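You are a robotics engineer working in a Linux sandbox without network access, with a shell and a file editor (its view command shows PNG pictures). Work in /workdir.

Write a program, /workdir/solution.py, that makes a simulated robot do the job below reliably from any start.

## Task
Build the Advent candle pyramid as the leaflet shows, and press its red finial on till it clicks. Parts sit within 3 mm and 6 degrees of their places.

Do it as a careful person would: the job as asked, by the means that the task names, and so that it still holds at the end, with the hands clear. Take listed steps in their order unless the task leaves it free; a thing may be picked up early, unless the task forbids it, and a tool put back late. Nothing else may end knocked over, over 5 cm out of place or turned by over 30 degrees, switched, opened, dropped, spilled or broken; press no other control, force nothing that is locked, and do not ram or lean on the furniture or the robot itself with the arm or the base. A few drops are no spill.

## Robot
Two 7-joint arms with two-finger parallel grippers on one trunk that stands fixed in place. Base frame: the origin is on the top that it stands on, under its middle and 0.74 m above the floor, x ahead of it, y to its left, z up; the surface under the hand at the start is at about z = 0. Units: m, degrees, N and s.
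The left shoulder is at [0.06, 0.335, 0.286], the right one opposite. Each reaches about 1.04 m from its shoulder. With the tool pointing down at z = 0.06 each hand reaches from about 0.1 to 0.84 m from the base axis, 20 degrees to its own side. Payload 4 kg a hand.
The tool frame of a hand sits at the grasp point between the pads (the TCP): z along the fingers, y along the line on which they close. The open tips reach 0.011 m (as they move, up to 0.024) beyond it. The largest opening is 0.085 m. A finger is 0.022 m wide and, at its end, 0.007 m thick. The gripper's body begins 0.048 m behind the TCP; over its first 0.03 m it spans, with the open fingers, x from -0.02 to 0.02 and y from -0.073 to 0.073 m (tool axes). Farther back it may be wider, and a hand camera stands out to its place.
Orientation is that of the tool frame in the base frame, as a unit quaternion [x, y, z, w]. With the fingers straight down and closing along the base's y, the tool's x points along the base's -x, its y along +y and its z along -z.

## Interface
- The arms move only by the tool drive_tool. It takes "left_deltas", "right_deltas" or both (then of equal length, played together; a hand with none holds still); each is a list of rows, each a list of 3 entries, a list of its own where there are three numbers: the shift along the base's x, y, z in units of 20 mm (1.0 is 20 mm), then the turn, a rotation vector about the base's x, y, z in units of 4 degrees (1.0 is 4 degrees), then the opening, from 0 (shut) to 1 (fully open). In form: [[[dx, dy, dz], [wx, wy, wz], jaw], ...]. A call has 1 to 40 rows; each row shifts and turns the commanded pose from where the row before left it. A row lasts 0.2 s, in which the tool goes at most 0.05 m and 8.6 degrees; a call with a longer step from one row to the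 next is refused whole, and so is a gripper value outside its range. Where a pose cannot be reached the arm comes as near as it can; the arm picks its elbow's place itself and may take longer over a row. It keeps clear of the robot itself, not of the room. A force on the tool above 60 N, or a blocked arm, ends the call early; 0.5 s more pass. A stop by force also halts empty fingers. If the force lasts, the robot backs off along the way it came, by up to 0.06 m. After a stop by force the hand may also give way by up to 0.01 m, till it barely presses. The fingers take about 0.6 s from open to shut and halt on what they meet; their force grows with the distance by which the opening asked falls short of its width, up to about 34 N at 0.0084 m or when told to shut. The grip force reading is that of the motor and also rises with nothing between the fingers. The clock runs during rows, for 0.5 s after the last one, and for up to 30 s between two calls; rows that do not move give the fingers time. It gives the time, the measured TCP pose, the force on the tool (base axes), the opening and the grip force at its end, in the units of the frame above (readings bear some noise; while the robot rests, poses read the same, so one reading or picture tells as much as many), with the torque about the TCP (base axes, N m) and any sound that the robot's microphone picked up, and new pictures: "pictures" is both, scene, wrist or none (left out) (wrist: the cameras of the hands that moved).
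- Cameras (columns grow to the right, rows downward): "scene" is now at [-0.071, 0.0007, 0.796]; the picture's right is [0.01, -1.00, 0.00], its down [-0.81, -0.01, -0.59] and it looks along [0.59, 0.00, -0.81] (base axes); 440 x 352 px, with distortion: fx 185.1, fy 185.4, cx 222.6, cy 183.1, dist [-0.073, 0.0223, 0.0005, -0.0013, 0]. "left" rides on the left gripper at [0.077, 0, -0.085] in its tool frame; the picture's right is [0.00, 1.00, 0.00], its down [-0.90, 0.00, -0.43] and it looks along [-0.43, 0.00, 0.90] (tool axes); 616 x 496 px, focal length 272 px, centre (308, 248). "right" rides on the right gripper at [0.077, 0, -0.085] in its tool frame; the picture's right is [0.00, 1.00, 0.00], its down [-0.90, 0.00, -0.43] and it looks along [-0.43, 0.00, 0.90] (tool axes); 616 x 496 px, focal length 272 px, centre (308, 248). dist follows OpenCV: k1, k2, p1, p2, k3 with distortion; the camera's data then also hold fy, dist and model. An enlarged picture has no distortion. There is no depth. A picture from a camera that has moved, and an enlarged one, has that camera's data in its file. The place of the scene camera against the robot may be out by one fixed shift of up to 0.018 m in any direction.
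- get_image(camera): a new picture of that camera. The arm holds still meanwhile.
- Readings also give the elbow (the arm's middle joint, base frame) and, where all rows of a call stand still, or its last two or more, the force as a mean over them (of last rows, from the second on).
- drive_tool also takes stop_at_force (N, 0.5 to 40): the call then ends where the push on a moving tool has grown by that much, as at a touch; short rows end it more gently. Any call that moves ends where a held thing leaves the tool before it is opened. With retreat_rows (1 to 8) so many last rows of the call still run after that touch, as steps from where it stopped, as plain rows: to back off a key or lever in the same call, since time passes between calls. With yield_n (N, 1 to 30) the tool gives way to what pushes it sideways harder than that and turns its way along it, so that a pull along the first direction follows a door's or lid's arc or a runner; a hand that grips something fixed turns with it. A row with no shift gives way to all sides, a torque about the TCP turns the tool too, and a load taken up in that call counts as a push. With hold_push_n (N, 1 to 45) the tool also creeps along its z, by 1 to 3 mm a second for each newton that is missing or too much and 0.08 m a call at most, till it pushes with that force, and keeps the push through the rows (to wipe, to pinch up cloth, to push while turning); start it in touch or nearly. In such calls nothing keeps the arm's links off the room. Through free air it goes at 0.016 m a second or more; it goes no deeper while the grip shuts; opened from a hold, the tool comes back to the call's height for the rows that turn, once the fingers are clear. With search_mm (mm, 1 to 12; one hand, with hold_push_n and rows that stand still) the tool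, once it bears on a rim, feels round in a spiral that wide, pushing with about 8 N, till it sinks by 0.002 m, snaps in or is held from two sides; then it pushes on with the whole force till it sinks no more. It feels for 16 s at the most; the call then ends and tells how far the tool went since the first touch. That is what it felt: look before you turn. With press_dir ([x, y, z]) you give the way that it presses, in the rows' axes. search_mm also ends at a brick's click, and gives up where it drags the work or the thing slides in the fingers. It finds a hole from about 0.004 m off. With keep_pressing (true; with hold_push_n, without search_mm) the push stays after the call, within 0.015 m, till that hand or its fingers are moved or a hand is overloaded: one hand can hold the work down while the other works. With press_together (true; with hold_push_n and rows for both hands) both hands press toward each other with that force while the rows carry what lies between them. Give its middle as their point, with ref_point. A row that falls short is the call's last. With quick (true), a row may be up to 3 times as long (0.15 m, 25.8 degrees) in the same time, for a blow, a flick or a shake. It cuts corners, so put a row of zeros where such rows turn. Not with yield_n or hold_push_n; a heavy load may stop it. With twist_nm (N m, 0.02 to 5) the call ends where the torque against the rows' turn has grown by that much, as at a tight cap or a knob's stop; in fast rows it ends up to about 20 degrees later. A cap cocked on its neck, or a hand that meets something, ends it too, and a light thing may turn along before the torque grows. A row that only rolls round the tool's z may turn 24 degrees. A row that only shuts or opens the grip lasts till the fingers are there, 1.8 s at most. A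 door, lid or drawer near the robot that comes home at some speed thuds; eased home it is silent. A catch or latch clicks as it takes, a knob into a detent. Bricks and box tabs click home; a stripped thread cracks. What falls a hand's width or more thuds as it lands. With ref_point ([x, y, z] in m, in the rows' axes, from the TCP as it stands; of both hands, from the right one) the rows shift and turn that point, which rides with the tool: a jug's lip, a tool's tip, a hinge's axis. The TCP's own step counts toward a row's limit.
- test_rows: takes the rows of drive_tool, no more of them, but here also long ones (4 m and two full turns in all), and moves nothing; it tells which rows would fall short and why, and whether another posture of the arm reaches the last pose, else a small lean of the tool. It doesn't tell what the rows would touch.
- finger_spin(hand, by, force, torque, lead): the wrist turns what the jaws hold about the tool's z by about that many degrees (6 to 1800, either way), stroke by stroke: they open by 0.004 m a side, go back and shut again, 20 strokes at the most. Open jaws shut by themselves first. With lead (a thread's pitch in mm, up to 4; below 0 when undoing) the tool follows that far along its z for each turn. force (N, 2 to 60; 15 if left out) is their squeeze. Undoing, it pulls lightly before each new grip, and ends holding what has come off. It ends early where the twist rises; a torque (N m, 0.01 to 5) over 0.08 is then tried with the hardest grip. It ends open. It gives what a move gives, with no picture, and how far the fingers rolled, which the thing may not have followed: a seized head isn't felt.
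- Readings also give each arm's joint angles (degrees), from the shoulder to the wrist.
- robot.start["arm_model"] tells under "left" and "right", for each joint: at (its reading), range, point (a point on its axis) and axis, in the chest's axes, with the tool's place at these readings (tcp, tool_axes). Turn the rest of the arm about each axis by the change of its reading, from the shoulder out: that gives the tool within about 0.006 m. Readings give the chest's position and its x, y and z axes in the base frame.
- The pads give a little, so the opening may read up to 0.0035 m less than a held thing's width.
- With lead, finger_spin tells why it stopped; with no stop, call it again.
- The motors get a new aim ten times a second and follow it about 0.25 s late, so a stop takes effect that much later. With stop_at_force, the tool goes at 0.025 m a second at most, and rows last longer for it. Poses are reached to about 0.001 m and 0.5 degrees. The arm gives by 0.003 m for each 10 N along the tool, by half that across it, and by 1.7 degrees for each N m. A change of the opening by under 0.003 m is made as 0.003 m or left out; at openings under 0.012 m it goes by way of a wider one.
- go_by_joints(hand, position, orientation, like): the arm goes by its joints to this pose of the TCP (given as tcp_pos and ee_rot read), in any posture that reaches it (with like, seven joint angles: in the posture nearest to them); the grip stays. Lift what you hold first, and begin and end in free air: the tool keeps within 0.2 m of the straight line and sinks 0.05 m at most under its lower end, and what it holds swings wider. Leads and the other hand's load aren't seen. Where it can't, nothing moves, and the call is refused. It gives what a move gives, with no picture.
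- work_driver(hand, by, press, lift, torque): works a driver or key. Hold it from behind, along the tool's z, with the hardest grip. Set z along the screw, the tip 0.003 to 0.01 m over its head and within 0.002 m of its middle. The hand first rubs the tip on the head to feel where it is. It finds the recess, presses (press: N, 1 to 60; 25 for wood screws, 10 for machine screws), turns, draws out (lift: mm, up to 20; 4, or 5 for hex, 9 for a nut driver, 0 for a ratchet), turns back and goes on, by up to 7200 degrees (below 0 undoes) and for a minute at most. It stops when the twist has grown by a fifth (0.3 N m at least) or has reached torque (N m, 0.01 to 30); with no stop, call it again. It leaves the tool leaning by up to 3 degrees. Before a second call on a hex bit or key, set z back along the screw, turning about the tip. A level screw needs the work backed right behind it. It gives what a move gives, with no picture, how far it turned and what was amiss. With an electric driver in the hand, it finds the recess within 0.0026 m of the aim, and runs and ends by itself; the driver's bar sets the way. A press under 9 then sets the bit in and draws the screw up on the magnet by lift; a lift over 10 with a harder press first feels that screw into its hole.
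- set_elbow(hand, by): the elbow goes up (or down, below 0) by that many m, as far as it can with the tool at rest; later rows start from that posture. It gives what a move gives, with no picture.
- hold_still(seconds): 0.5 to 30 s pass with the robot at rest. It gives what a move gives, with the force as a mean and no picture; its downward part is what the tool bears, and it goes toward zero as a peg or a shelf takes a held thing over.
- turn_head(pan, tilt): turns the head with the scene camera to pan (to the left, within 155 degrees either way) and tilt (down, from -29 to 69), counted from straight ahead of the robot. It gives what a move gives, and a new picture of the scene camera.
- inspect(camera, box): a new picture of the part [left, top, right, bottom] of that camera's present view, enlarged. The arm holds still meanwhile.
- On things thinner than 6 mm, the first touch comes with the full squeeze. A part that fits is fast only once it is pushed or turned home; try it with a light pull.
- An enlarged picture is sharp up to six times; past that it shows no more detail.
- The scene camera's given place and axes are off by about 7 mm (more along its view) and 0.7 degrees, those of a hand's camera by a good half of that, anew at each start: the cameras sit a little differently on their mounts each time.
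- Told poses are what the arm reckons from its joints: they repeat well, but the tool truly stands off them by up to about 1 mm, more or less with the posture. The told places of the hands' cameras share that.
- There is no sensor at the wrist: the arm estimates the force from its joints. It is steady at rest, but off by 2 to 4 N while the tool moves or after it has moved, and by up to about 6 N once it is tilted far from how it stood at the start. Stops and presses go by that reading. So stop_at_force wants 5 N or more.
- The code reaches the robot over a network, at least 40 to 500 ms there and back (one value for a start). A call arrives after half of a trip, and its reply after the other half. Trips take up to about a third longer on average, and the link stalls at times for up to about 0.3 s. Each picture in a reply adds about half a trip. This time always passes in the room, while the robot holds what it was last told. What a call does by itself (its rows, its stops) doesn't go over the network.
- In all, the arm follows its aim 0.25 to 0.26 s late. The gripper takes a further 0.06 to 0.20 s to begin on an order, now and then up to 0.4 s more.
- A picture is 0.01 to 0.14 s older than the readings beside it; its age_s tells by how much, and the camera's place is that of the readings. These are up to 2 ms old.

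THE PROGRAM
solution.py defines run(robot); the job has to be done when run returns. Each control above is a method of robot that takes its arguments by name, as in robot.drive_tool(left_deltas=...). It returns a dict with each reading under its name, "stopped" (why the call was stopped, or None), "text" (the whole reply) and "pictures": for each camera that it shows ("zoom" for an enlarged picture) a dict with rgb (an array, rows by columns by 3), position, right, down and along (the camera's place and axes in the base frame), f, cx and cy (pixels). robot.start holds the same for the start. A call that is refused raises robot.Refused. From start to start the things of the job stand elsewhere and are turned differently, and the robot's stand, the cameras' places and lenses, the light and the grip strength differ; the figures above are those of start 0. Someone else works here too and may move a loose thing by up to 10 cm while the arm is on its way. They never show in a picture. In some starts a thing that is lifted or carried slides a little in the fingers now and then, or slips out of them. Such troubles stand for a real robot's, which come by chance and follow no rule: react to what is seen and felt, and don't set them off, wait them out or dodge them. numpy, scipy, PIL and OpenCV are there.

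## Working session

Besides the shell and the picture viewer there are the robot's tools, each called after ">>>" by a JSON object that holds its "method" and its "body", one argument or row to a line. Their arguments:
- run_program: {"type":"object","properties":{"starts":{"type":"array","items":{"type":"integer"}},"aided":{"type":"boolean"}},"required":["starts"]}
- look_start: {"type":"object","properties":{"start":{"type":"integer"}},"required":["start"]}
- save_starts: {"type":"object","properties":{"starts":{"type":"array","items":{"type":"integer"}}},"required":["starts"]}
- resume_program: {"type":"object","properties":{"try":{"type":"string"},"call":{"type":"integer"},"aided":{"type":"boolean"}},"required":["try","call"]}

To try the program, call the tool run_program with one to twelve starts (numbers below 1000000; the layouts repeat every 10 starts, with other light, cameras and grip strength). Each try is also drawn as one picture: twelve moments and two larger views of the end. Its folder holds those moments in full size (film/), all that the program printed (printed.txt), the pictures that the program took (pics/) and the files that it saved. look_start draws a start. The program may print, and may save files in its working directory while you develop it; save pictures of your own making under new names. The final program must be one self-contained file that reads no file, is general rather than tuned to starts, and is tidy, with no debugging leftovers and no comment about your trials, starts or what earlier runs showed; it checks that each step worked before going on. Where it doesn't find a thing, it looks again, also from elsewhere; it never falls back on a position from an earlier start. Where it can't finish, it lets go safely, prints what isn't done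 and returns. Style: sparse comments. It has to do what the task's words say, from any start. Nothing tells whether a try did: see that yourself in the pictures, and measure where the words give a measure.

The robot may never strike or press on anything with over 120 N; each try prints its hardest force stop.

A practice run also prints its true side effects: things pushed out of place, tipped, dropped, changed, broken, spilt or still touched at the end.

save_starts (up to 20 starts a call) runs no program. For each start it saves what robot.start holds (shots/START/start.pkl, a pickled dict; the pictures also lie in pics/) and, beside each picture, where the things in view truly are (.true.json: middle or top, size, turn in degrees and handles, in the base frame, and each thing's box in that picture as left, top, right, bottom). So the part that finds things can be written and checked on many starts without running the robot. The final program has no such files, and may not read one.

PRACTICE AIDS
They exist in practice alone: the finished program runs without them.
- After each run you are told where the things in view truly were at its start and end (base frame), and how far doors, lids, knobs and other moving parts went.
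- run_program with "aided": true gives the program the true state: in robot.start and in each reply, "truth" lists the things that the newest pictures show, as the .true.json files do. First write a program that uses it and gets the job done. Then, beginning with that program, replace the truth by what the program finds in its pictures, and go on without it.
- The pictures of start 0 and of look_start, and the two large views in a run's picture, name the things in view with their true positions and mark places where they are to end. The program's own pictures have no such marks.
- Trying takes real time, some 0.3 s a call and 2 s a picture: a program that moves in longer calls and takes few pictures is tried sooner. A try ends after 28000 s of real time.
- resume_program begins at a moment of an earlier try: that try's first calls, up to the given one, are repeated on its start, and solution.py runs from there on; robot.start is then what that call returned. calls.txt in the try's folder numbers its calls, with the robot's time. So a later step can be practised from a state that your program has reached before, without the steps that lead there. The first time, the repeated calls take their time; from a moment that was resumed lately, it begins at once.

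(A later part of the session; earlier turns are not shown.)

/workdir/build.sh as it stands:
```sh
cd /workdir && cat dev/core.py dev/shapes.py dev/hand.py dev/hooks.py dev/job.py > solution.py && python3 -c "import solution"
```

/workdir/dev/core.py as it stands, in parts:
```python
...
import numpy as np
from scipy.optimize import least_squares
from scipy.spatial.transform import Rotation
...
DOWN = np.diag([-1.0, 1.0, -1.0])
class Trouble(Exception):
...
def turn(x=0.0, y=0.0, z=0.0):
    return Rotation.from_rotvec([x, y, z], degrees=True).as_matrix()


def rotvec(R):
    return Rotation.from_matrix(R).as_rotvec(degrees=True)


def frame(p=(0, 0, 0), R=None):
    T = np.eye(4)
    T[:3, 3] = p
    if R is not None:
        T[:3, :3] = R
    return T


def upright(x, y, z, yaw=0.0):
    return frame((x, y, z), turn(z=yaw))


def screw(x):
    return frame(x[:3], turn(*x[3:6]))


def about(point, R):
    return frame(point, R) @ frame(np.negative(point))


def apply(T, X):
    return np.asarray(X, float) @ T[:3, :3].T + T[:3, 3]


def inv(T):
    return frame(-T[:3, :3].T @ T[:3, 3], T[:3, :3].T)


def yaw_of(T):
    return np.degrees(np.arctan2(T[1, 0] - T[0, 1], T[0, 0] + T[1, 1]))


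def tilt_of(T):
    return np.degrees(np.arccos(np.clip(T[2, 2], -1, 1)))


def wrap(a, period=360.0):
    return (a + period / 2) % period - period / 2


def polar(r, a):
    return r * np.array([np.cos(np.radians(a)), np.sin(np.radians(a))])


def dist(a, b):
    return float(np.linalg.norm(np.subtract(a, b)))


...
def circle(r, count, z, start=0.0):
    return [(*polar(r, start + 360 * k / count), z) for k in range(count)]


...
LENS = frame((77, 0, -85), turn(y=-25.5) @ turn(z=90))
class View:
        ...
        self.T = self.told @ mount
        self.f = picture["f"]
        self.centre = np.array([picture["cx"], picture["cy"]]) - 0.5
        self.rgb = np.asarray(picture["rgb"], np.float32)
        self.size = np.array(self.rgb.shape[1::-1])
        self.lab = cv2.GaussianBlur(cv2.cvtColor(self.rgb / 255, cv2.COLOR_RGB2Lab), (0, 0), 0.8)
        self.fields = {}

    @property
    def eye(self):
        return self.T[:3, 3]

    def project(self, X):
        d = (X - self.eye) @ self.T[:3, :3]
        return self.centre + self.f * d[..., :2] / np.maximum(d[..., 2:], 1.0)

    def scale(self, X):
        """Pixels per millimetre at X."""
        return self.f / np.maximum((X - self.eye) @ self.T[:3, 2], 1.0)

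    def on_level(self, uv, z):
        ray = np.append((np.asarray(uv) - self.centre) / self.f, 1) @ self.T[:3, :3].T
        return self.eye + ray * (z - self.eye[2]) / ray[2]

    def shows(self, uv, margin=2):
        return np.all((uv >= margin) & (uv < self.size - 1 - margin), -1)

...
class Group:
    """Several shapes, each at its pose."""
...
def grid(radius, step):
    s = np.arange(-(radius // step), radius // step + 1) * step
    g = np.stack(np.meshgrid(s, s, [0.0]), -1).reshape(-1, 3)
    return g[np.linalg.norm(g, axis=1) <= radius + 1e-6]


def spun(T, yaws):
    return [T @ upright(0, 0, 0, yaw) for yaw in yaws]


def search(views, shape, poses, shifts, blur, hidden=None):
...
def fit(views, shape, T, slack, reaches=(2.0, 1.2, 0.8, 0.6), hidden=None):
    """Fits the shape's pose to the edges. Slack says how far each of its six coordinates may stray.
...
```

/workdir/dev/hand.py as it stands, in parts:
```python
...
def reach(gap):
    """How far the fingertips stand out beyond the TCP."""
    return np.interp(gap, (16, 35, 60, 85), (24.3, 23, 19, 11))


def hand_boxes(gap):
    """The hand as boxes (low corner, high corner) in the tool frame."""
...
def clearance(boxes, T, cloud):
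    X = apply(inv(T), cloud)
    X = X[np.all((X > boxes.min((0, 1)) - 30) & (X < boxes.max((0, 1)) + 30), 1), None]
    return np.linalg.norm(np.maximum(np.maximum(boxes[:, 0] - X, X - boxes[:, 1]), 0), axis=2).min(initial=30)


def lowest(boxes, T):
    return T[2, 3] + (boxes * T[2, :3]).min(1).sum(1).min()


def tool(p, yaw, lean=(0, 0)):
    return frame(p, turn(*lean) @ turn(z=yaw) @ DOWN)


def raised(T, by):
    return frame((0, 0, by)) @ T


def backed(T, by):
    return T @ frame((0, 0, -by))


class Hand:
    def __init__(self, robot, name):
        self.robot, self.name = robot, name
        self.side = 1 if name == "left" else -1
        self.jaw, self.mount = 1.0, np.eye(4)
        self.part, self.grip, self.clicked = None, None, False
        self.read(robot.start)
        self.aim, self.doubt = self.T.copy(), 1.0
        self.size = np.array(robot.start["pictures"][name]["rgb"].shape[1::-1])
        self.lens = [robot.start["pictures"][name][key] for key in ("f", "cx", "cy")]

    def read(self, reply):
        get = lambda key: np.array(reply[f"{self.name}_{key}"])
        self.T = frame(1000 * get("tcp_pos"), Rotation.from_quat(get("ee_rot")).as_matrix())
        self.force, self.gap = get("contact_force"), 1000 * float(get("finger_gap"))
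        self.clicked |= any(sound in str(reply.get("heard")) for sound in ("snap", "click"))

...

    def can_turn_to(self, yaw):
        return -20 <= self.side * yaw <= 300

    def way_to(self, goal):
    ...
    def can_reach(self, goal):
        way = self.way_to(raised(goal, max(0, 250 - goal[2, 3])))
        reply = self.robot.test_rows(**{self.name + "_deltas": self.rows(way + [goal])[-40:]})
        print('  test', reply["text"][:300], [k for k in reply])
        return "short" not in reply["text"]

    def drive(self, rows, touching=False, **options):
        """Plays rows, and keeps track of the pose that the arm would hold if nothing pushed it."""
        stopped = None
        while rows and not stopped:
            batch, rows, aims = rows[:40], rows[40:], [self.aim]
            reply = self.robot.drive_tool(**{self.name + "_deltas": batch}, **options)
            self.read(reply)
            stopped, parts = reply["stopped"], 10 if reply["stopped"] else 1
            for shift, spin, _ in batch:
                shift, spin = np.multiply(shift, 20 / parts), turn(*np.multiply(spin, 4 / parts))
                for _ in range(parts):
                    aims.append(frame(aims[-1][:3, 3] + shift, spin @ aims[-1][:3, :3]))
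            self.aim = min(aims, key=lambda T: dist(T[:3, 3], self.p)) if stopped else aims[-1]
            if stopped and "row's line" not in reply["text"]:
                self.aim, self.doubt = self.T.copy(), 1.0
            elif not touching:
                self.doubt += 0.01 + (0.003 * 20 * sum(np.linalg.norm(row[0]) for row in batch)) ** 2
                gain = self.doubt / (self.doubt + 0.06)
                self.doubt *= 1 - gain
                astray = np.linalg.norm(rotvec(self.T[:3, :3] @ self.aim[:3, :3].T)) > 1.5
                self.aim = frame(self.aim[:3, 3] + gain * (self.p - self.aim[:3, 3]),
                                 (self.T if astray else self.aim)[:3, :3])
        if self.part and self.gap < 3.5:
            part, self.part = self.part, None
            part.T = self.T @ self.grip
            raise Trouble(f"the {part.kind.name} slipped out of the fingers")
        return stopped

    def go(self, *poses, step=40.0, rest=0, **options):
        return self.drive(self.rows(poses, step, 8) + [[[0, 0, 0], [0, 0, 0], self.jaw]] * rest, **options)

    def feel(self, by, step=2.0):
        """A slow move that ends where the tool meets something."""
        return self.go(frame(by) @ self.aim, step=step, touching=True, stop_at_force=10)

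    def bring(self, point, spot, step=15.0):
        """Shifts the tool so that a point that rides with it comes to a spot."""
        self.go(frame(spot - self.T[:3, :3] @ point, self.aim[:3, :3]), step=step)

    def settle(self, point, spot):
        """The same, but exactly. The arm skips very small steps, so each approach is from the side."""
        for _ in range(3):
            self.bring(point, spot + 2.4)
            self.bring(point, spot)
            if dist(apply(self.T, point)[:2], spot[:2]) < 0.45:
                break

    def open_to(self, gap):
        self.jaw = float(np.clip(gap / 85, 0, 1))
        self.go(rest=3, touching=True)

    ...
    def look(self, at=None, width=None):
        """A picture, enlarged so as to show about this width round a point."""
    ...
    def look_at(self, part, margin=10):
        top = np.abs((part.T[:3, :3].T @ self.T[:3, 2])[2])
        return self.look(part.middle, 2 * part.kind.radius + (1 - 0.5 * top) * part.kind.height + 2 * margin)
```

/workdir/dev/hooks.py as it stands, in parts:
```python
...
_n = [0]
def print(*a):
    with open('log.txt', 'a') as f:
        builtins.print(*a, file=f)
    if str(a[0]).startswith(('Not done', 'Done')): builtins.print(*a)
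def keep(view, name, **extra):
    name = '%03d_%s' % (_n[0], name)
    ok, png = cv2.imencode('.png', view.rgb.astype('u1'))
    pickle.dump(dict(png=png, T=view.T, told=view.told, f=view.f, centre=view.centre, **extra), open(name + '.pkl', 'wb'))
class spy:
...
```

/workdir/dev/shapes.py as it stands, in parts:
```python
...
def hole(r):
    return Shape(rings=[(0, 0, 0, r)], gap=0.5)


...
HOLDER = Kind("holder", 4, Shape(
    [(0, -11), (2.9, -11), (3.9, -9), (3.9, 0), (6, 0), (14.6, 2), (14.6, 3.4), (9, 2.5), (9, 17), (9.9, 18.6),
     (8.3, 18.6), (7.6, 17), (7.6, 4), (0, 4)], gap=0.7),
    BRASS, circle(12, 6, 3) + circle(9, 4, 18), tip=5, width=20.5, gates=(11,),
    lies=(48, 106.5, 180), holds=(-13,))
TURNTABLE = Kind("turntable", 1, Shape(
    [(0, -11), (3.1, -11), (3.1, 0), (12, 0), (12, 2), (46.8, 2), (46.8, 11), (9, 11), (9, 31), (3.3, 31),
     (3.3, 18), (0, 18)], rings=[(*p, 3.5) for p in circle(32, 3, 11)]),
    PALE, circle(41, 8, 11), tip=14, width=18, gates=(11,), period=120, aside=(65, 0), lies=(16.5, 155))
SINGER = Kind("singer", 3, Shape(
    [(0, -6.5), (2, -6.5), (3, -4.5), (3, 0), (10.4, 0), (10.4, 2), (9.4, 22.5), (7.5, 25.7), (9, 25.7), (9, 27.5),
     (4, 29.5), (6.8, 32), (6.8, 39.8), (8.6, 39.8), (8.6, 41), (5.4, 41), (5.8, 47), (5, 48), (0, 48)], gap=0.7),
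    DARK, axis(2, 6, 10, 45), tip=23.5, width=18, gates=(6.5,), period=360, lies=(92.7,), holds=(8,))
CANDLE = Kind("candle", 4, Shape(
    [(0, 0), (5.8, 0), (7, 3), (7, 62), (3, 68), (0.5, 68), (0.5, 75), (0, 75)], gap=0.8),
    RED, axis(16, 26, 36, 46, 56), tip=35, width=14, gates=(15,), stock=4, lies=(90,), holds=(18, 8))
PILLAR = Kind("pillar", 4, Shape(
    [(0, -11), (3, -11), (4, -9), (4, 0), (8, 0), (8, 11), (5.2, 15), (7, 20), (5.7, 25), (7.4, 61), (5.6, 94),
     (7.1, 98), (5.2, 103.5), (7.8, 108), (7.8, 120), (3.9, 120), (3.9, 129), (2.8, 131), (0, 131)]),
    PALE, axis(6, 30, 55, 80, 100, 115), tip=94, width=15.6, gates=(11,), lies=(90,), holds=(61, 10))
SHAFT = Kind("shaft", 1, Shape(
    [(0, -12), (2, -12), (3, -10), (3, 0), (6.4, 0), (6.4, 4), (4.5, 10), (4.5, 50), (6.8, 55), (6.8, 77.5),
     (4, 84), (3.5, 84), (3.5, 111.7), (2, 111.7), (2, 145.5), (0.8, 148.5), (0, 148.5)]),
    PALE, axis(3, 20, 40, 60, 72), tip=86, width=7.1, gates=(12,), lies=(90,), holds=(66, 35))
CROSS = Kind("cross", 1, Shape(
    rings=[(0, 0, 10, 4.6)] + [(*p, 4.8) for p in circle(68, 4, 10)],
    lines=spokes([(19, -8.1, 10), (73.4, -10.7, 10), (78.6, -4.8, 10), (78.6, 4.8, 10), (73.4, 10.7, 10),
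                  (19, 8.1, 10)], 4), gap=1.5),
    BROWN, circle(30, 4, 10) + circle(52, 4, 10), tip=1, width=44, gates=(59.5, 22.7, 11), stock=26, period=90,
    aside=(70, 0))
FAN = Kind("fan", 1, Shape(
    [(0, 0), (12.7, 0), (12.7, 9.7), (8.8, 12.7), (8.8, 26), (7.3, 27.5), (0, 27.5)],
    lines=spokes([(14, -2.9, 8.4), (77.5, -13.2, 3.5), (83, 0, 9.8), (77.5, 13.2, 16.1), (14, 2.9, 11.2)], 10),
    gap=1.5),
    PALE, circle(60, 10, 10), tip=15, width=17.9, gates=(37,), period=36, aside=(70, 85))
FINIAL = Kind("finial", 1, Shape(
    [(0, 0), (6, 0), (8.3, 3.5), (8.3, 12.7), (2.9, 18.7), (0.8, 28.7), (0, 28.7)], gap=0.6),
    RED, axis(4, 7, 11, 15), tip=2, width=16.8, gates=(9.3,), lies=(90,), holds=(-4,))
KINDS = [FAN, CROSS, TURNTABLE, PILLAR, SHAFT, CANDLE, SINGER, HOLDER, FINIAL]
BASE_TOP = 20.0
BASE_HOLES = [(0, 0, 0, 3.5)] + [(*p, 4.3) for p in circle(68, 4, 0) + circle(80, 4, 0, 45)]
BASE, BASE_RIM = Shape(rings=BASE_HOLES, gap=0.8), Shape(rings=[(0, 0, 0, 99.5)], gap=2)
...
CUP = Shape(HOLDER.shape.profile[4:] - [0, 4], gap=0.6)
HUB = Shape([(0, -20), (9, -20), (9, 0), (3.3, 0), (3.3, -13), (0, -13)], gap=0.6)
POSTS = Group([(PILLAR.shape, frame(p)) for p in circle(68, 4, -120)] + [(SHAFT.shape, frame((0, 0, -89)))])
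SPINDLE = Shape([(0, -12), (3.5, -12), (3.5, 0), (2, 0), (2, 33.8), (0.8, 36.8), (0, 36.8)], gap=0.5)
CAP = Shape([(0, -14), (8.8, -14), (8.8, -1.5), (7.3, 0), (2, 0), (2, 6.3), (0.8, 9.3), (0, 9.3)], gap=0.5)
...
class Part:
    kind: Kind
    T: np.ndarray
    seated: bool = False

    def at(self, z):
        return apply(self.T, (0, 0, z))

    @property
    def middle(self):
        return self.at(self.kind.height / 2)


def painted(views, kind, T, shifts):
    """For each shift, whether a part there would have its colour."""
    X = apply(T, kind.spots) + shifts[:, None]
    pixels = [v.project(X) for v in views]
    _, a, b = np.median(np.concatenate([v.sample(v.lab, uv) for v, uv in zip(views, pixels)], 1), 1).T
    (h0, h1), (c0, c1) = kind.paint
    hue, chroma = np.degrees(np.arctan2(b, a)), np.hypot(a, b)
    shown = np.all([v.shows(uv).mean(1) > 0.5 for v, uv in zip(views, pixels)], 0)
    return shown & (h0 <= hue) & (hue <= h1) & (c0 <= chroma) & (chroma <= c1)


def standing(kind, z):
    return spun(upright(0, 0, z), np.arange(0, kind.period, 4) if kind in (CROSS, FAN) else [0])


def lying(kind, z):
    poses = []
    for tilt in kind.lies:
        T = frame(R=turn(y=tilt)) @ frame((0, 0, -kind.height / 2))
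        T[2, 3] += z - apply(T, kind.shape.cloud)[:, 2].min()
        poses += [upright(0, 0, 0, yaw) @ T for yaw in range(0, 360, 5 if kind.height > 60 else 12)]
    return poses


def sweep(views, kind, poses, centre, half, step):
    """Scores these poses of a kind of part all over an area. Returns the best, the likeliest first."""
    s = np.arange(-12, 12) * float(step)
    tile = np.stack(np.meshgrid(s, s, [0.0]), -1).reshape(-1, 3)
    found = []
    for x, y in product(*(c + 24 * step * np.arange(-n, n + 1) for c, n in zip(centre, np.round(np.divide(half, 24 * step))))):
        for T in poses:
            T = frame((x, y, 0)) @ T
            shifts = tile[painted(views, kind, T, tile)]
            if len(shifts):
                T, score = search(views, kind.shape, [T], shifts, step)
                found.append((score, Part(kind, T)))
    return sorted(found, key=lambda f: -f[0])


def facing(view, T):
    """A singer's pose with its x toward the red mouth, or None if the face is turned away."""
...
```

View /workdir/v/a.png

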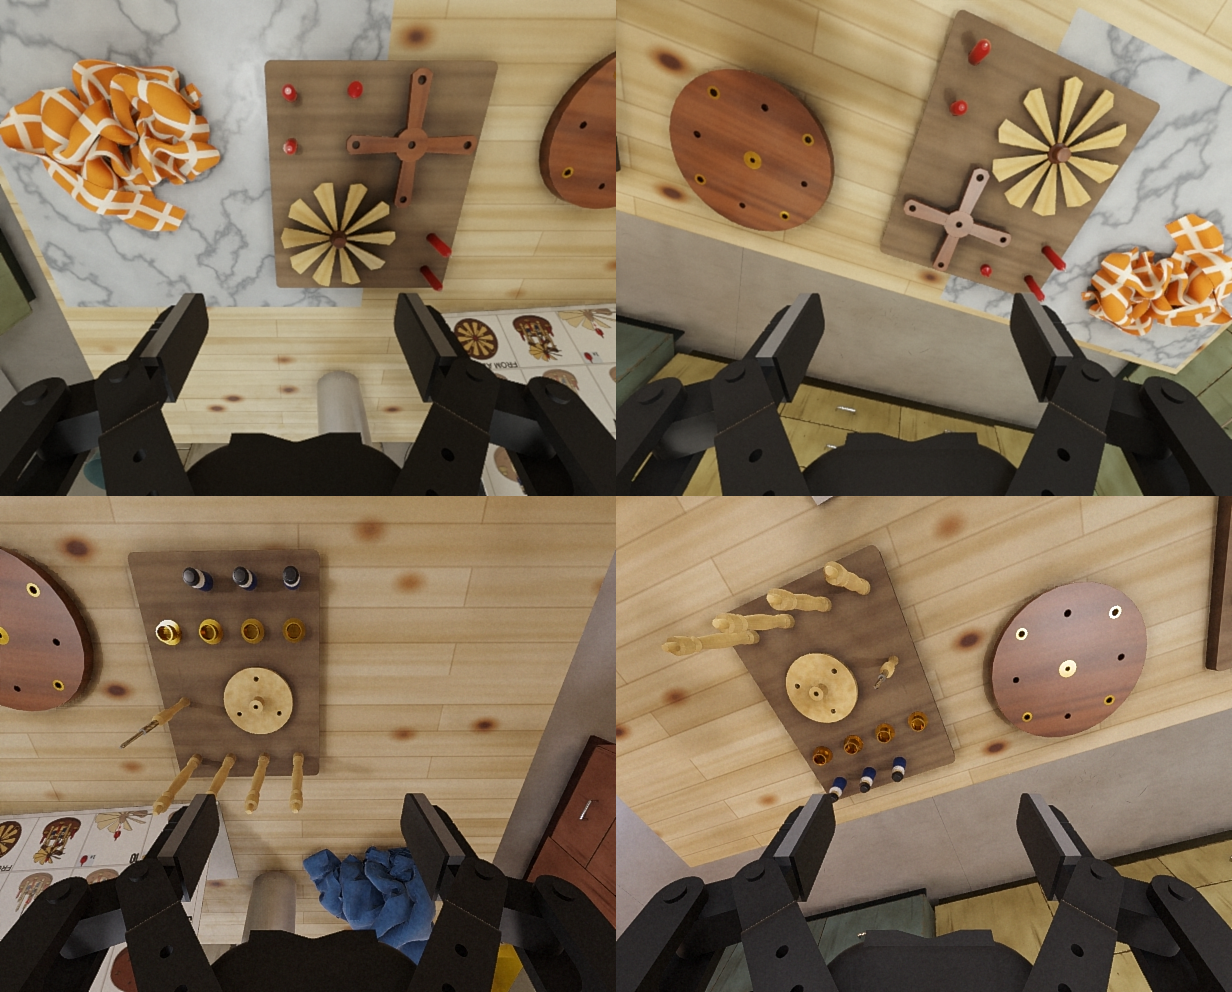

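View /workdir/v/b.png

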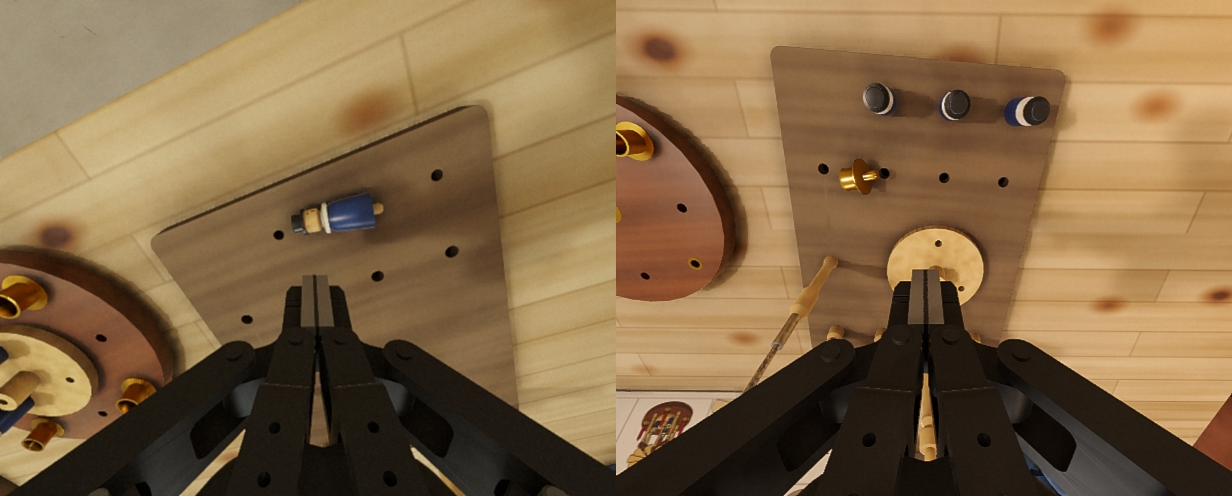

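```bash
cd /workdir && python3 - <<'EOF'
import re
s=open('dev/shapes.py').read()
s=s.replace('''    @property
    def height(self):
        return self.shape.cloud[:, 2].max()

''','''    @property
    def height(self):
        return self.shape.cloud[:, 2].max()

    def girth(self, z):
        """The width that a finger meets from the side at this height."""
        X = self.shape.cloud[np.abs(self.shape.cloud[:, 2] - z) <= 11]
        return 2 * np.hypot(*X[:, :2].T).max()

''')
s=s.replace('''    T: np.ndarray
    seated: bool = False

    def at(self, z):
        return apply(self.T, (0, 0, z))

    @property
    def middle(self):
        return self.at(self.kind.height / 2)
''','''    T: np.ndarray
    home: np.ndarray = None
    seated: bool = False
    lost: bool = False

    def at(self, z):
        return apply(self.T, (0, 0, z))

    @property
    def middle(self):
        return self.at(self.kind.height / 2)

    @property
    def cloud(self):
        return apply(self.T, self.kind.shape.cloud)


@dataclass(eq=False)
class Seat:
    """A place in the pyramid, given relative to the part in another seat or else to the base."""
    kind: Kind
    on: "Seat"
    offset: np.ndarray
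    mark: Shape
    part: Part = None


def leaflet():
    """The seats, in the order of the leaflet's steps."""
    def at(r, a, z=0.0):
        return upright(*polar(r, a), z, a)

    holders = [Seat(HOLDER, None, at(80, a), hole(4.3)) for a in (45, 135, -45, -135)]
    turntable = Seat(TURNTABLE, None, at(0, 0), hole(3.5))
    singers = [Seat(SINGER, turntable, at(32, a, 11), hole(3.5)) for a in (0, 120, 240)]
    candles = [Seat(CANDLE, holder, at(0, 0, 4), CUP) for holder in holders[::-1]]
    pillars = [Seat(PILLAR, None, at(68, a), hole(4.3)) for a in (90, 0, 180, -90)]
    shaft = Seat(SHAFT, turntable, at(0, 0, 31), HUB)
    cross = Seat(CROSS, None, at(0, 0, 120), POSTS)
    fan = Seat(FAN, None, at(0, 90, 142.7), SPINDLE)
    finial = Seat(FINIAL, fan, at(0, 0, 27.5), CAP)
    return [*holders, turntable, *singers, *candles, *pillars, shaft, cross, fan, finial]
''')
s=s.replace('''    for x, y in product(*(c + 24 * step * np.arange(-n, n + 1) for c, n in zip(centre, np.round(np.divide(half, 24 * step))))):
''','''    counts = np.round(np.divide(half, 24 * step))
    for x, y in product(*(c + 24 * step * np.arange(-n, n + 1) for c, n in zip(centre, counts))):
''')
s=s.replace("found.append((score, Part(kind, T)))","found.append((score, Part(kind, T, T)))")
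open('dev/shapes.py','w').write(s)

h=open('dev/hand.py').read()
h=h.replace('''def backed(T, by):
    return T @ frame((0, 0, -by))
''','''def backed(T, by):
    return T @ frame((0, 0, -by))


def lean_of(T):
    return 180 - tilt_of(T)


def centred(grip, z):
    """A part's pose in the tool frame, once the pads have closed on it at this height."""
    along, point = grip[:3, 2], apply(grip, (0, 0, z))
    swing = np.degrees(np.cross(along, along * [1, 0, 1]))
    return frame((0, -point[1], 0)) @ about(point, turn(*swing)) @ grip
''')
h=h.replace('''    def can_turn_to(self, yaw):
        return -20 <= self.side * yaw <= 300
''','''    def can_turn_to(self, T):
        return -15 <= self.side * self.yaw(T) <= 295
''')
h=h.replace('''        if self.part and self.gap < 3.5:
            part, self.part = self.part, None
            part.T = self.T @ self.grip
''','''        if self.part and (self.gap < 3.5 or "left the tool" in str(stopped)):
            part, self.part = self.part, None
            part.T, part.lost = self.T @ self.grip, True
''')
h=h.replace('''    def bring(self, point, spot, step=15.0):
        """Shifts the tool so that a point that rides with it comes to a spot."""
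        self.go(frame(spot - self.T[:3, :3] @ point, self.aim[:3, :3]), step=step)
''','''    def bring(self, point, spot, **options):
        """Shifts the tool so that a point that rides with it comes to a spot."""
        self.go(frame(spot - self.T[:3, :3] @ point, self.aim[:3, :3]), step=15, **options)
''')
open('dev/hand.py','w').write(h)
EOF
cat > dev/job.py <<'EOF'


# ---------------------------------------------------------------- the job

def clear_height(boxes, T, cloud):
    T = raised(T, max(0, BASE_TOP + 15 - lowest(boxes, T)))
    while clearance(boxes, T, cloud) < 14:
        T = raised(T, 8)
    return T[2, 3]


def over(hand, T, parts):
    """The pose, raised till the hand and its load are higher than all these parts."""
    top = max((p.cloud[:, 2].max() for p in parts), default=0) + 10
    return raised(T, max(0, top - lowest(hand.boxes(), T)))


def top_grips(part):
    kind = part.kind
    spins = range(45, 360, 90) if kind is CROSS else range(0, 360, 15)
    slants = (0, -20, 20, -40, 40) if tilt_of(part.T) > 25 and kind.radius < 20 else (0,)
    grip = frame((0, 0, kind.tip + reach(kind.width)), DOWN)
    return [T @ about((0, 0, kind.tip + 6), turn(y=a)) @ grip for T in spun(part.T, spins) for a in slants]


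def side_grips(part, z):
    x, y, level = part.at(z)
    tips = max(level - 6, part.cloud[:, 2].min() + 1.5)
    yaw = np.degrees(np.arctan2(part.T[1, 2], part.T[0, 2]))
    return [tool((x, y, tips + reach(part.kind.girth(z))), yaw + a) for a in (0, 180)]


class Job:
    def __init__(self, robot):
        self.troubles = (Trouble, robot.Refused)
        self.hands = [Hand(robot, "left"), Hand(robot, "right")]
        self.active, self.base, self.parts = self.hands[0], upright(480, 0, BASE_TOP), []
        self.seats = leaflet()

    # ------------------------------------------------------------ moving about

    def cloud(self, without=None):
        gone = [without] + [hand.part for hand in self.hands]
        return np.concatenate([np.zeros((0, 3))] + [p.cloud for p in self.parts if not p.lost and p not in gone])

    def travel(self, hand, goal):
        """Rises till the way is clear, crosses over while turning, and comes down."""
        boxes, cloud = hand.boxes(), self.cloud()
        for _ in range(2):
            way = hand.way_to(goal)
            z = maximum_filter1d([clear_height(boxes, T, cloud) for T in way], 3)
            z = np.minimum(np.maximum.accumulate(z), np.maximum.accumulate(z[::-1])[::-1])
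            if hand.go(*[raised(T, h - T[2, 3]) for T, h in zip(way, z)], goal):
                break
            if dist(hand.p, goal[:3, 3]) < 4:
                return
        raise Trouble(f"the {hand.name} hand did not get to {goal[:3, 3].round()}")

    def park(self, hand):
        rest = tool((450, 400 * hand.side, 300), 120 * hand.side)
        if dist(hand.p, rest[:3, 3]) > 10:
            self.travel(hand, rest)

    def other(self, hand):
        return self.hands[hand is self.hands[0]]

    def use(self, hand):
        self.park(self.other(hand))
        self.active = hand
        return hand

    def hand_for(self, spot):
        return self.use(self.hands[int(spot[1] < 0)])

    def choose(self, hand, poses, gap, part):
        """Of these poses, one that the arm reaches and that leaves the most room round the hand."""
        boxes, cloud = hand_boxes(gap), self.cloud(part)

        def cost(T):
            return abs(hand.yaw(T) - 180 * hand.side) / 40 + lean_of(T) / 10 - min(clearance(boxes, T, cloud), 14)

        for T in sorted(filter(hand.can_turn_to, poses), key=cost):
            if lean_of(T) < 10 or hand.can_reach(T):
                return T
        raise Trouble(f"the {hand.name} arm has no posture for the {part.kind.name}")

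    # ------------------------------------------------------------ finding things

    def find_base(self, hand):
        seated = [p for p in self.parts if p.seated]
        whole = Group([(BASE_RIM, np.eye(4)), (BASE, np.eye(4))]
                      + [(p.kind.shape, inv(self.base) @ p.T) for p in seated])
        hand.jaw = 1.0
        for x, y, yaw in ((500, 0, 180), (480, 100, 110), (480, -100, 250)):
            self.travel(hand, tool((x, y * hand.side, 320), yaw * hand.side))
            views = [hand.look()]
            T, _ = search(views, whole, spun(self.base, range(-45, 45, 6)), grid(220, 4), 4)
            T, score = search(views, whole, spun(T, range(-45, 45, 2)), grid(8, 1.5), 1.5, hand.hidden)
            print('base', hand.name, T[:3, 3], 'yaw %.1f score %.2f' % (yaw_of(T), score)); keep(views[0], 'base', pose=T)
            if score > 0.3:
                T, _ = fit(views, whole, T, (3, 3, 0, 0, 0, 2), hidden=hand.hidden)
                for p in seated:
                    p.T = T @ inv(self.base) @ p.T
                self.base = T
                return
        raise Trouble("the base is not to be seen")

    def calibrate(self, hand):
        """Finds how the camera truly sits on the hand, from the base's holes seen from several sides."""
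        self.find_base(self.use(hand))
        seen = []

        def misfit(x):
            T, mount, out = upright(x[6], x[7], BASE_TOP, x[8]), screw(x), []
            for view, spot, uv in seen:
                view.T, X = view.told @ mount, apply(T, spot)
                out.append((view.project(X) - uv) / view.scale(X))
            return np.append(out, x[:6] * [0.03, 0.03, 0.03, 0.3, 0.3, 0.3])

        for yaw, rise, back, aside in ((225, 150, 0, 0), (260, 100, 50, 0), (180, 190, 0, 60), (180, 90, 50, 0),
                                       (135, 170, 30, -60), (90, 110, 50, 0), (45, 190, 0, 0)):
            yaw *= hand.side
            self.travel(hand, tool(self.base[:3, 3] + [*(polar(back, yaw) + polar(aside, yaw + 90)), rise], yaw))
            view = hand.look(self.base[:3, 3], 190)
            T, _ = search([view], BASE, spun(self.base, (-2, 0, 2)), grid(20, 1.5), 1.5, hand.hidden)
            T, _ = fit([view], BASE, T, (9, 9, 9, 2, 2, 5), hidden=hand.hidden)
            for *spot, r in BASE_HOLES:
                U, share = fit([view], hole(r), T @ frame(spot), (1, 1, 0, 0, 0, 0), (1.0, 0.8), hand.hidden)
                uv = view.project(U[:3, 3])
                if share > 0.65 and view.shows(uv, 15):
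                    seen.append((view, spot, uv))
            best = least_squares(misfit, [0] * 6 + [*self.base[:2, 3], yaw_of(self.base)], loss="soft_l1", f_scale=0.2)
            hand.mount, self.base = screw(best.x), upright(*best.x[6:8], BASE_TOP, best.x[8])
        print('cal', hand.name, len(seen), best.x.round(2), best.fun.std().round(3))
        if len(seen) < 25 or best.fun.std() > 0.7:
            hand.mount = np.eye(4)
            raise Trouble(f"the {hand.name} camera's views of the base do not agree")

    def survey(self, hand, shift):
        views, s = [], hand.side
        hand.jaw = 1.0
        for x, y, yaw in ((490, 400, 180), (500, 200, 20)):
            self.travel(hand, tool((x - abs(shift), s * (y + shift), 300), s * yaw))
            views.append(hand.look())
        return [sighting for kind in KINDS for sighting in
                sweep(views, kind, standing(kind, kind.stock), (485, 325 * s), (190, 200), 4 if kind.radius > 40 else 2)]

    def take_stock(self):
        """Finds the parts that wait on the trays."""
        kept = [p for p in self.parts if p.seated]
        for shift in (0, -40, 40):
            sightings = [s for hand in (self.active, self.other(self.active))
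                         for s in self.survey(self.use(hand), shift)]
            self.parts = list(kept)
            for score, part in sorted(sightings, key=lambda s: -s[0]):
                kind = part.kind
                free = all(dist(part.T[:2, 3], p.T[:2, 3]) > max(kind.radius, p.kind.radius) + 5 for p in self.parts)
                if score > 0.4 and free and sum(p.kind is kind for p in self.parts) < kind.count:
                    self.parts.append(part)
            print('found', len(self.parts), ' '.join('%s %.2f' % (p.kind.name[:3], s) for s, p in sorted(sightings, key=lambda s: -s[0]) if p in self.parts))
            if len(self.parts) == len(self.seats):
                break

    def measure(self, hand, part, radius=7):
        """Looks at a standing part from where the hand is, and corrects its pose."""
        kind, view = part.kind, hand.look_at(part, radius + 4)
        yaws = {TURNTABLE: range(-60, 60, 3), CROSS: range(-6, 7), FAN: range(-18, 18)}.get(kind, [0])
        T, score = search([view], kind.shape, spun(part.T, yaws), grid(radius, 1), 1, hand.hidden)
        T, share = fit([view], kind.shape, T, (3, 3, 0.1, 0.1, 0.1, 3 if len(yaws) > 1 else 0), hidden=hand.hidden)
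        print(' measure', kind.name, T[:3, 3], 'moved', T[:3, 3] - part.T[:3, 3], 'yaw %.1f score %.2f share %.2f' % (yaw_of(T), score, share)); keep(view, kind.name + '_measure', pose=T, tool=hand.T, gap=hand.gap)
        if score < 0.3:
            raise Trouble(f"the {kind.name} is not where it was")
        part.T = upright(*T[:2, 3], part.T[2, 3], yaw_of(T))
        return view

    def find_mark(self, hand, seat, T, mark):
        kind, view = seat.kind, hand.look(T[:3, 3], 190 if mark is POSTS else 50)
        yaws = range(-3, 4) if mark is POSTS else [0]
        U, score = search([view], mark, spun(T, yaws), grid(6, 0.7), 0.7, hand.hidden)
        U, share = fit([view], mark, U, (3, 3, 0.1, 0, 0, 3 if mark is POSTS else 0), hidden=hand.hidden)
        print(' seat yaw %.0f' % hand.yaw(hand.T), U[:3, 3], 'moved', U[:3, 3] - T[:3, 3], 'score %.2f share %.2f' % (score, share)); keep(view, kind.name + '_seat', pose=U, tool=hand.T, gap=hand.gap, grip=hand.grip, mark=[k for k, v in globals().items() if v is mark])
        if score < 0.35:
            raise Trouble(f"the seat of the {kind.name} is not where it was")
        return U

    def check_grip(self, hand):
        """Looks at the held part and corrects its pose in the fingers."""
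        kind, grip = hand.part.kind, hand.grip
        view = hand.look_at(Part(kind, hand.T @ grip), 10)
        view.T = LENS @ hand.mount
        spins = range(-14, 15, 2) if kind.radius > 40 else [0]
        G, score = search([view], kind.shape, spun(grip, spins), np.outer((0, -1, 1), (0, 1, 0)), 1, hand.hidden)
        G, share = fit([view], kind.shape, G, (0.02, 1, 3, 0.1, 1, 3 if len(spins) > 1 else 0), hidden=hand.hidden)
        hand.grip = frame((0, G[1, 3] - grip[1, 3], 0)) @ grip @ upright(0, 0, 0, yaw_of(inv(grip) @ G))
        _, still = search([view], kind.shape, [hand.grip], np.outer((0, -1, 1), (0, 0, 1)), 1, hand.hidden)
        swung = [about((0, 0, 15), turn(y=a)) @ hand.grip for a in range(-16, 17, 2)]
        S, slid = search([view], kind.shape, swung, np.outer(np.arange(-3, 15), (0, 0, 1)), 1, hand.hidden)
        S, share2 = fit([view], kind.shape, S, (0.5, 0.5, 3, 0.1, 3, 0), hidden=hand.hidden)
        print(' grip', grip[:3, 3], 'moved', G[:3, 3] - grip[:3, 3], rotvec(G[:3, :3] @ grip[:3, :3].T), 'score %.2f share %.2f gap %.1f' % (score, share, hand.gap), '| slid', S[:3, 3] - grip[:3, 3], rotvec(S[:3, :3] @ grip[:3, :3].T), '%.2f vs %.2f share %.2f' % (slid, still, share2)); keep(view, kind.name + '_grip', pose=G, slid=S, before=grip, gap=hand.gap)
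        if slid > still + 0.2:
            print('SLID')
            hand.grip = S

    # ------------------------------------------------------------ fallen parts

    def examine(self, hand, part, poses):
        """Finds how a part lies, from several sides. Returns how sure that is."""
        shape, views = part.kind.shape, []
        for T in poses:
            self.travel(hand, T)
            views.append(hand.look_at(part, 25))
        ends = [part.T, part.T @ about((0, 0, part.kind.height / 2), turn(x=180))]
        found = []
        for T in ends[:1 + (60 < tilt_of(part.T) < 120 and part not in [h.part for h in self.hands])]:
            for blur, spread in ((3, 12), (2, 6), (1, 2)):
                steps = np.arange(-2, 3)
                swung = [T @ about((0, 0, part.kind.height / 2), turn(*a))
                         for a in product(spread * steps, spread * steps, [0])]
                shifts = blur * np.array(list(product(range(-4, 5), repeat=3)), float)
                T, score = search(views, shape, swung, shifts, blur)
                if part.kind.radius > 40:
                    T, score = search(views, shape, spun(T, np.arange(0, part.kind.period, blur)), grid(blur, blur), blur)
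            T, share = fit(views, shape, T, (2, 2, 2, 3, 3, 3))
            found.append((score * share, T, score, share))
        sureness, part.T, _, _ = max(found, key=lambda f: f[0])
        print(' examine', part.kind.name, part.middle, 'tilt %.1f' % tilt_of(part.T), 'axis', part.T[:3, 2], 'low %.1f' % part.cloud[:, 2].min(), np.array([f[2:] for f in found]).ravel())
        for k, v in enumerate(views): keep(v, part.kind.name + '_examine%d' % k, pose=part.T)
        return sureness

    def seek(self, part, seat):
        """Looks for a part that has fallen, first where it was last, then all over the table."""
        kind = part.kind
        tried = [p.middle for p in self.parts if p.kind is kind and not p.lost]
        poses = [T for z in {0, 18, round(self.goal(seat)[2, 3])} for T in standing(kind, z) + lying(kind, z)]
        for centre in (np.clip(part.middle[:2], (380, -450), (560, 450)), (480, 0), (480, 330), (480, -330)):
            hand, views = self.hand_for(centre), []
            hand.jaw = 1.0
            for yaw in (135, 225):
                self.travel(hand, tool((*centre, 280), yaw * hand.side))
                views.append(hand.look())
                keep(views[-1], kind.name + '_seek')
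            t0 = _time.process_time()
            sightings = sweep(views, kind, poses, centre, (150, 150), 3)
            print(' seek', centre, '%.0fs' % (_time.process_time() - t0), [(round(s, 2), p.middle.round().tolist()) for s, p in sightings[:3]])
            for _ in range(4):
                found = next((p for score, p in sightings if score > 0.25
                              and all(dist(p.middle[:2], spot[:2]) > 20 for spot in tried)), None)
                if not found:
                    break
                tried.append(found.middle)
                print(' candidate', found.middle, [round(s, 2) for s, p in sightings if p is found])
                spot = (*np.clip(found.middle[:2], (340, -600), (640, 600)), found.middle[2] + 110)
                near = [p for p in self.parts if not p.lost and dist(p.middle[:2], spot[:2]) < 100]
                if self.examine(hand, found, [over(hand, tool(spot, a * hand.side), near) for a in (260, 160, 60)]) > 0.25:
                    part.T, part.lost = found.T, False
                    return
        raise Trouble(f"the fallen {kind.name} is not to be seen")

    def hand_over(self, giver):
        """Passes a part that is held by its side to the other hand, which takes it by its top."""
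        part, taker, s = giver.part, self.other(giver), giver.side
        kind, along = part.kind, giver.grip[:3, 2]
        lean = np.degrees(np.arccos(-along[2])) / 2
        offer = tool((390, 20 * s, 150), s * (270 if along[0] < 0 else 90), (-s * lean, 0))
        take = tool((390, -20 * s, 150), -s * 90, (s * lean, 0))
        rise = max(clear_height(hand.boxes(), T, self.cloud()) for hand, T in ((giver, offer), (taker, take))) - 130
        self.travel(giver, raised(offer, rise))
        part.T = giver.T @ giver.grip

        def top_grip():
            return min(top_grips(part, ), key=lambda T: np.linalg.norm(rotvec(T[:3, :3] @ take[:3, :3].T)))

        self.active, taker.jaw = taker, 1.0
        away = backed(top_grip(), kind.height - kind.tip + 50)
        if self.examine(taker, part, [away @ upright(0, 0, 0, a) for a in (-50, 50, 0)]) < 0.1:
            raise Trouble(f"the {kind.name} is not to be seen in the {giver.name} hand")
        giver.grip = inv(giver.T) @ part.T
        taker.jaw = (kind.width + 14) / 85
        self.grasp(taker, part, top_grip(), kind.tip, kind.width)
        self.release(giver, 80)
        return self.use(taker)

    def pick_up(self, part, seat):
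        """Finds a fallen part and gets it into a hand, top first."""
        self.seek(part, seat)
        kind, hand = part.kind, self.hand_for(part.middle)
        boxes, floor = hand_boxes(kind.width + 12), part.cloud[:, 2].min()
        if tilt_of(part.T) < 60:
            grips = [(T, kind.tip, kind.width) for T in top_grips(part) if lowest(boxes, T) > floor - 0.5]
        else:
            grips = [(T, z, kind.girth(z)) for z in kind.holds for T in side_grips(part, z)]
        best = self.choose(hand, [grip[0] for grip in grips], kind.width + 12, part)
        _, z, width = next(grip for grip in grips if grip[0] is best)
        hand.jaw = (width + 12) / 85
        self.travel(hand, backed(best, 50))
        part.lost = True
        self.grasp(hand, part, best, z, width)
        part.lost = False
        hand.go(raised(hand.aim, 30), step=7)
        return self.hand_over(hand) if hand.grip[2, 2] > -0.5 else hand

    # ------------------------------------------------------------ handling parts

    def goal(self, seat):
        T = seat.on.part.T if seat.on else self.base
        return upright(*T[:3, 3], yaw_of(T)) @ seat.offset

    def hover(self, part, grip):
        return backed(grip, max(part.kind.height - part.kind.tip + 15, 45))

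    def grasp(self, hand, part, T, z, width):
        near = backed(T, 12)
        hand.go(backed(T, (T[:3, 3] - hand.p) @ T[:3, 2]), near, step=20)
        hand.settle(np.zeros(3), near[:3, 3])
        hand.feel(12 * T[:3, 2], 4)
        if dist(hand.p, T[:3, 3]) > 3:
            raise Trouble(f"the fingers met something beside the {part.kind.name}")
        hand.open_to(0)
        print(' closed yaw %.0f lean %.0f gap %.1f' % (hand.yaw(T), lean_of(T), hand.gap), hand.force, 'off', hand.p - T[:3, 3])
        if abs(hand.gap - width) > 4:
            raise Trouble(f"the fingers did not close on the {part.kind.name}")
        hand.part, hand.grip, hand.clicked = part, centred(inv(hand.T) @ part.T, z), False

    def release(self, hand, back):
        hand.part = None
        hand.open_to(hand.gap + 12)
        hand.go(backed(hand.aim, back), step=12)

    def fetch(self, seat):
        """Returns a hand that holds a part for this seat."""
        kind, goal = seat.kind, self.goal(seat)
        for hand in self.hands:
            if hand.part:
                return self.hand_over(self.use(hand)) if hand.grip[2, 2] > -0.5 else self.use(hand)
        if sum(p.kind is kind for p in self.parts) == sum(p.kind is kind and p.seated for p in self.parts):
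            self.parts.append(Part(kind, goal, lost=True))
        part = min((p for p in self.parts if p.kind is kind and not p.seated),
                   key=lambda p: (not p.lost, dist(p.T[:2, 3], goal[:2, 3])))
        if part.lost:
            return self.pick_up(part, seat)

        hand, opening = self.hand_for(part.middle), kind.width + 14
        hand.jaw = opening / 85
        hover = self.hover(part, self.choose(hand, top_grips(part), opening, part))
        near = [p for p in self.parts if not p.seated and dist(p.T[:2, 3], part.T[:2, 3]) < 200]
        self.travel(hand, over(hand, hover, near))
        view = self.measure(hand, part)
        if hand.p[2] > hover[2, 3] + 10:
            hand.go(hover, step=25)
            view = self.measure(hand, part)
        grips = top_grips(part)
        if kind is SINGER and (face := facing(view, part.T)) is not None:
            part.T = face
            grips = [T for T in grips if hand.can_turn_to(goal @ inv(face) @ T)]
        self.grasp(hand, part, self.choose(hand, grips, opening, part), kind.tip, kind.width)
        hand.go(raised(hand.aim, 20), step=7)
        return hand

    def place(self, hand, seat):
        part, kind, goal = hand.part, seat.kind, self.goal(seat)

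        def seated(step):
            return [T @ inv(hand.grip) for T in spun(goal, np.arange(0, 360, step))]

        poses = list(filter(hand.can_turn_to, seated(kind.period or 15))) or seated(15)
        pose = self.choose(hand, poses, kind.width + 12, part)
        spin = inv(goal) @ pose @ hand.grip
        above = raised(pose, max(50, kind.gates[0] + 20))
        aside = above @ frame((-kind.aside[0], kind.aside[1] * hand.side, 0))
        self.travel(hand, over(hand, aside, [p for p in self.parts if p.seated]))
        goal = self.find_mark(hand, seat, goal, seat.mark)
        if hand.p[2] > aside[2, 3] + 10 and not any(kind.aside):
            hand.go(aside, step=25)
            goal = self.find_mark(hand, seat, goal, seat.mark)
        centres = [goal[:3, 3]] * len(kind.gates)
        if kind is CROSS:
            collar = raised(np.eye(4), kind.gates[1])
            centres[:2] = [(inv(collar) @ self.find_mark(hand, seat, collar @ goal, SPINDLE))[:3, 3]] * 2
        if any(kind.aside):
            hand.go(raised(above, hand.p[2] - above[2, 3]), step=25)
        self.check_grip(hand)
        hand.go(raised(goal @ spin @ inv(hand.grip), kind.gates[0] + 10), step=15)
        self.insert(hand, centres)
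        part.T, part.seated, seat.part = goal @ spin, True, part
        self.release(hand, max(kind.height - kind.tip + 15, 45))

    def insert(self, hand, centres):
        """Lowers the held part onto its seat. Where it catches, it is lifted and tried a little to the side."""
        kind, foot = hand.part.kind, hand.grip[:3, 3]
        ends = [gate + 3 for gate in kind.gates[1:]] + [-1.5]
        for k, (centre, gate, end) in enumerate(zip(centres, kind.gates, ends)):
            for aside in [(0, 0, 0)] + circle(1.2, 6, 0) + circle(2.4, 0 if k else 10, 0):
                spot = centre + aside + [0, 0, gate + 3]
                if k == 0:
                    hand.settle(foot, spot)
                elif dist(apply(hand.T, foot)[:2], spot[:2]) > 0.7:
                    hand.bring(foot, spot, touching=True)
                start, before = hand.aim, apply(hand.T, foot) - centre
                stopped = hand.feel((0, 0, end - before[2]))
                height = apply(hand.T, foot)[2] - centre[2]
                print(' insert gate', gate, before, '->', apply(hand.T, foot) - centre, hand.force, bool(stopped))
                if height < max(end, 0) + (5 if kind is FINIAL else 2.5):
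                    break
                keep(hand.look(), kind.name + '_stuck')
                hand.go(start, step=4, touching=k > 0)
            else:
                raise Trouble(f"the {kind.name} did not go in")

    def check_seat(self, seat):
        """Checks that a part stands in its seat, and turns it the way that the leaflet shows."""
        hand, part, kind = self.active, seat.part, seat.kind
        for _ in range(8):
            hover = self.hover(part, tool(part.at(kind.tip + reach(kind.width)), hand.yaw(hand.aim)))
            if dist(hand.p, hover[:3, 3]) > 10:
                self.travel(hand, hover)
            try:
                view = self.measure(hand, part, 3)
                if dist(part.T[:2, 3], self.goal(seat)[:2, 3]) > 5:
                    raise Trouble(f"the {kind.name} is not in its seat")
            except Trouble:
                part.seated, part.lost, seat.part = False, True, None
                raise
            if kind is SINGER:
                face = facing(view, part.T)
                if face is None:
                    self.travel(hand, tool(hover[:3, 3], hand.side * ((hand.side * hand.yaw(hover) + 100) % 290)))
                    continue
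                part.T = face
            error = wrap(yaw_of(self.goal(seat)) - yaw_of(part.T), kind.period) if kind.period else 0
            print(' check', kind.name, 'off', part.T[:3, 3] - self.goal(seat)[:3, 3], 'error %.1f' % error)
            if abs(error) < 3.5:
                return
            twist = about(part.T[:3, 3], turn(z=np.clip(error, -120, 120)))
            grips = [T for T in top_grips(part) if hand.can_turn_to(twist @ T)
                     and abs(hand.yaw(twist @ T) - hand.yaw(T)) < 130]
            grip = self.choose(hand, grips, kind.width + 12, part)
            self.travel(hand, self.hover(part, grip))
            self.grasp(hand, part, grip, kind.tip, kind.width)
            hand.go(twist @ hand.aim, touching=True)
            part.T = twist @ part.T
            self.release(hand, 45)
        raise Trouble(f"the {kind.name} does not face the right way")

    def press(self, hand, part):
        finger, top = np.array([0, 3.5, reach(0)]), part.at(part.kind.height)
        hand.open_to(0)
        hand.settle(finger, top + [0, 0, 7])
        start, rest = hand.aim, hand.force[2]
        for depth in np.arange(1.5, 40, 1.5):
            stopped = hand.go(raised(start, -depth), touching=True)
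            print(' press', apply(hand.T, finger) - top, hand.force)
            if stopped or hand.clicked or hand.force[2] - rest > 50 or apply(hand.T, finger)[2] < top[2] - 8:
                break
        hand.go(raised(start, 20), step=6)
        hand.open_to(30)
        if not hand.clicked:
            raise Trouble("the finial did not click")

    def fill(self, seat):
        print(seat.kind.name, 'call', _n[0])
        if not seat.part:
            self.place(self.fetch(seat), seat)
        self.check_seat(seat)
        if seat.kind is FINIAL and not any(hand.clicked for hand in self.hands):
            self.press(self.active, seat.part)
            self.check_seat(seat)

    # ------------------------------------------------------------ the whole

    def look_again(self):
        """After a trouble, backs off and sees how things now stand."""
        hand = self.active
        if hand.part and hand.part is not self.other(hand).part and not hand.part.seated:
            hand.go(raised(hand.aim, 40), step=10)
        else:
            self.release(hand, 60)
        if self.parts and not any(p.lost for p in self.parts):
            free = self.other(hand) if hand.part else hand
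            self.find_base(self.use(free))
            if not self.other(free).part:
                self.take_stock()

    def persist(self, step, *args):
        for attempt in range(8):
            try:
                if attempt:
                    self.look_again()
                return step(*args)
            except self.troubles as trouble:
                print("Trouble:", trouble)
        raise Trouble("too many troubles in one step")

    def build(self):
        for hand in self.hands:
            self.persist(self.calibrate, hand)
        self.persist(self.take_stock)
        for seat in self.seats:
            self.persist(self.fill, seat)

    def stand_clear(self, hand):
        """Sets down what the hand still holds, and takes it away."""
        if hand.part:
            home = hand.part.home if hand.part.home is not None else upright(340, 100 * hand.side, 0)
            low = frame(home[:3, 3] - (hand.aim @ hand.grip)[:3, 3]) @ hand.aim
            self.travel(self.use(hand), raised(low, 40))
            hand.feel((0, 0, -45))
            self.release(hand, 60)
        self.park(hand)


def run(robot):
    job = Job(spy(robot))
    attach(job)
    try:
        job.build()
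        print("Done: the pyramid stands and its finial has clicked.")
    except Trouble as trouble:
        missing = [seat.kind.name for seat in job.seats if not seat.part]
        print(f"Not done ({trouble}). Not in place: {', '.join(missing) or 'the finial, which has not clicked'}.")
    for hand in (job.active, job.other(job.active)):
        try:
            job.stand_clear(hand)
        except job.troubles as trouble:
            print("Trouble:", trouble)
EOF
sed -i 's/^from scipy.optimize import least_squares/from scipy.ndimage import maximum_filter1d\nfrom scipy.optimize import least_squares/' dev/core.py
cat >> dev/hooks.py <<'EOF'
def attach(job): pass
EOF
sh build.sh && python3 -c "import solution"; python3 --version; grep -h "^cal" runs/019*/log.txt | awk '{print $5, $NF}' | tr '\n' ';'
```

```text
Python 3.13.15
27 0.161;32 0.109;62 0.095;52 0.11;43 0.215;56 0.179;50 0.131;62 0.174;61 0.088;52 0.116;56 0.13;34 0.111;59 0.14;59 0.148;29 0.129;31 0.221;43 0.129;32 0.212;32 0.134;60 0.112;51 0.125;30 0.171;50 0.151;61 0.154;
```

```bash
cd /workdir && sed -i 's/if len(seen) < 25 or/if len(seen) < 15 or/; s/top_grips(part, )/top_grips(part)/' dev/job.py && sh build.sh && python3 -c "import solution"
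```

```text
(no output)
```

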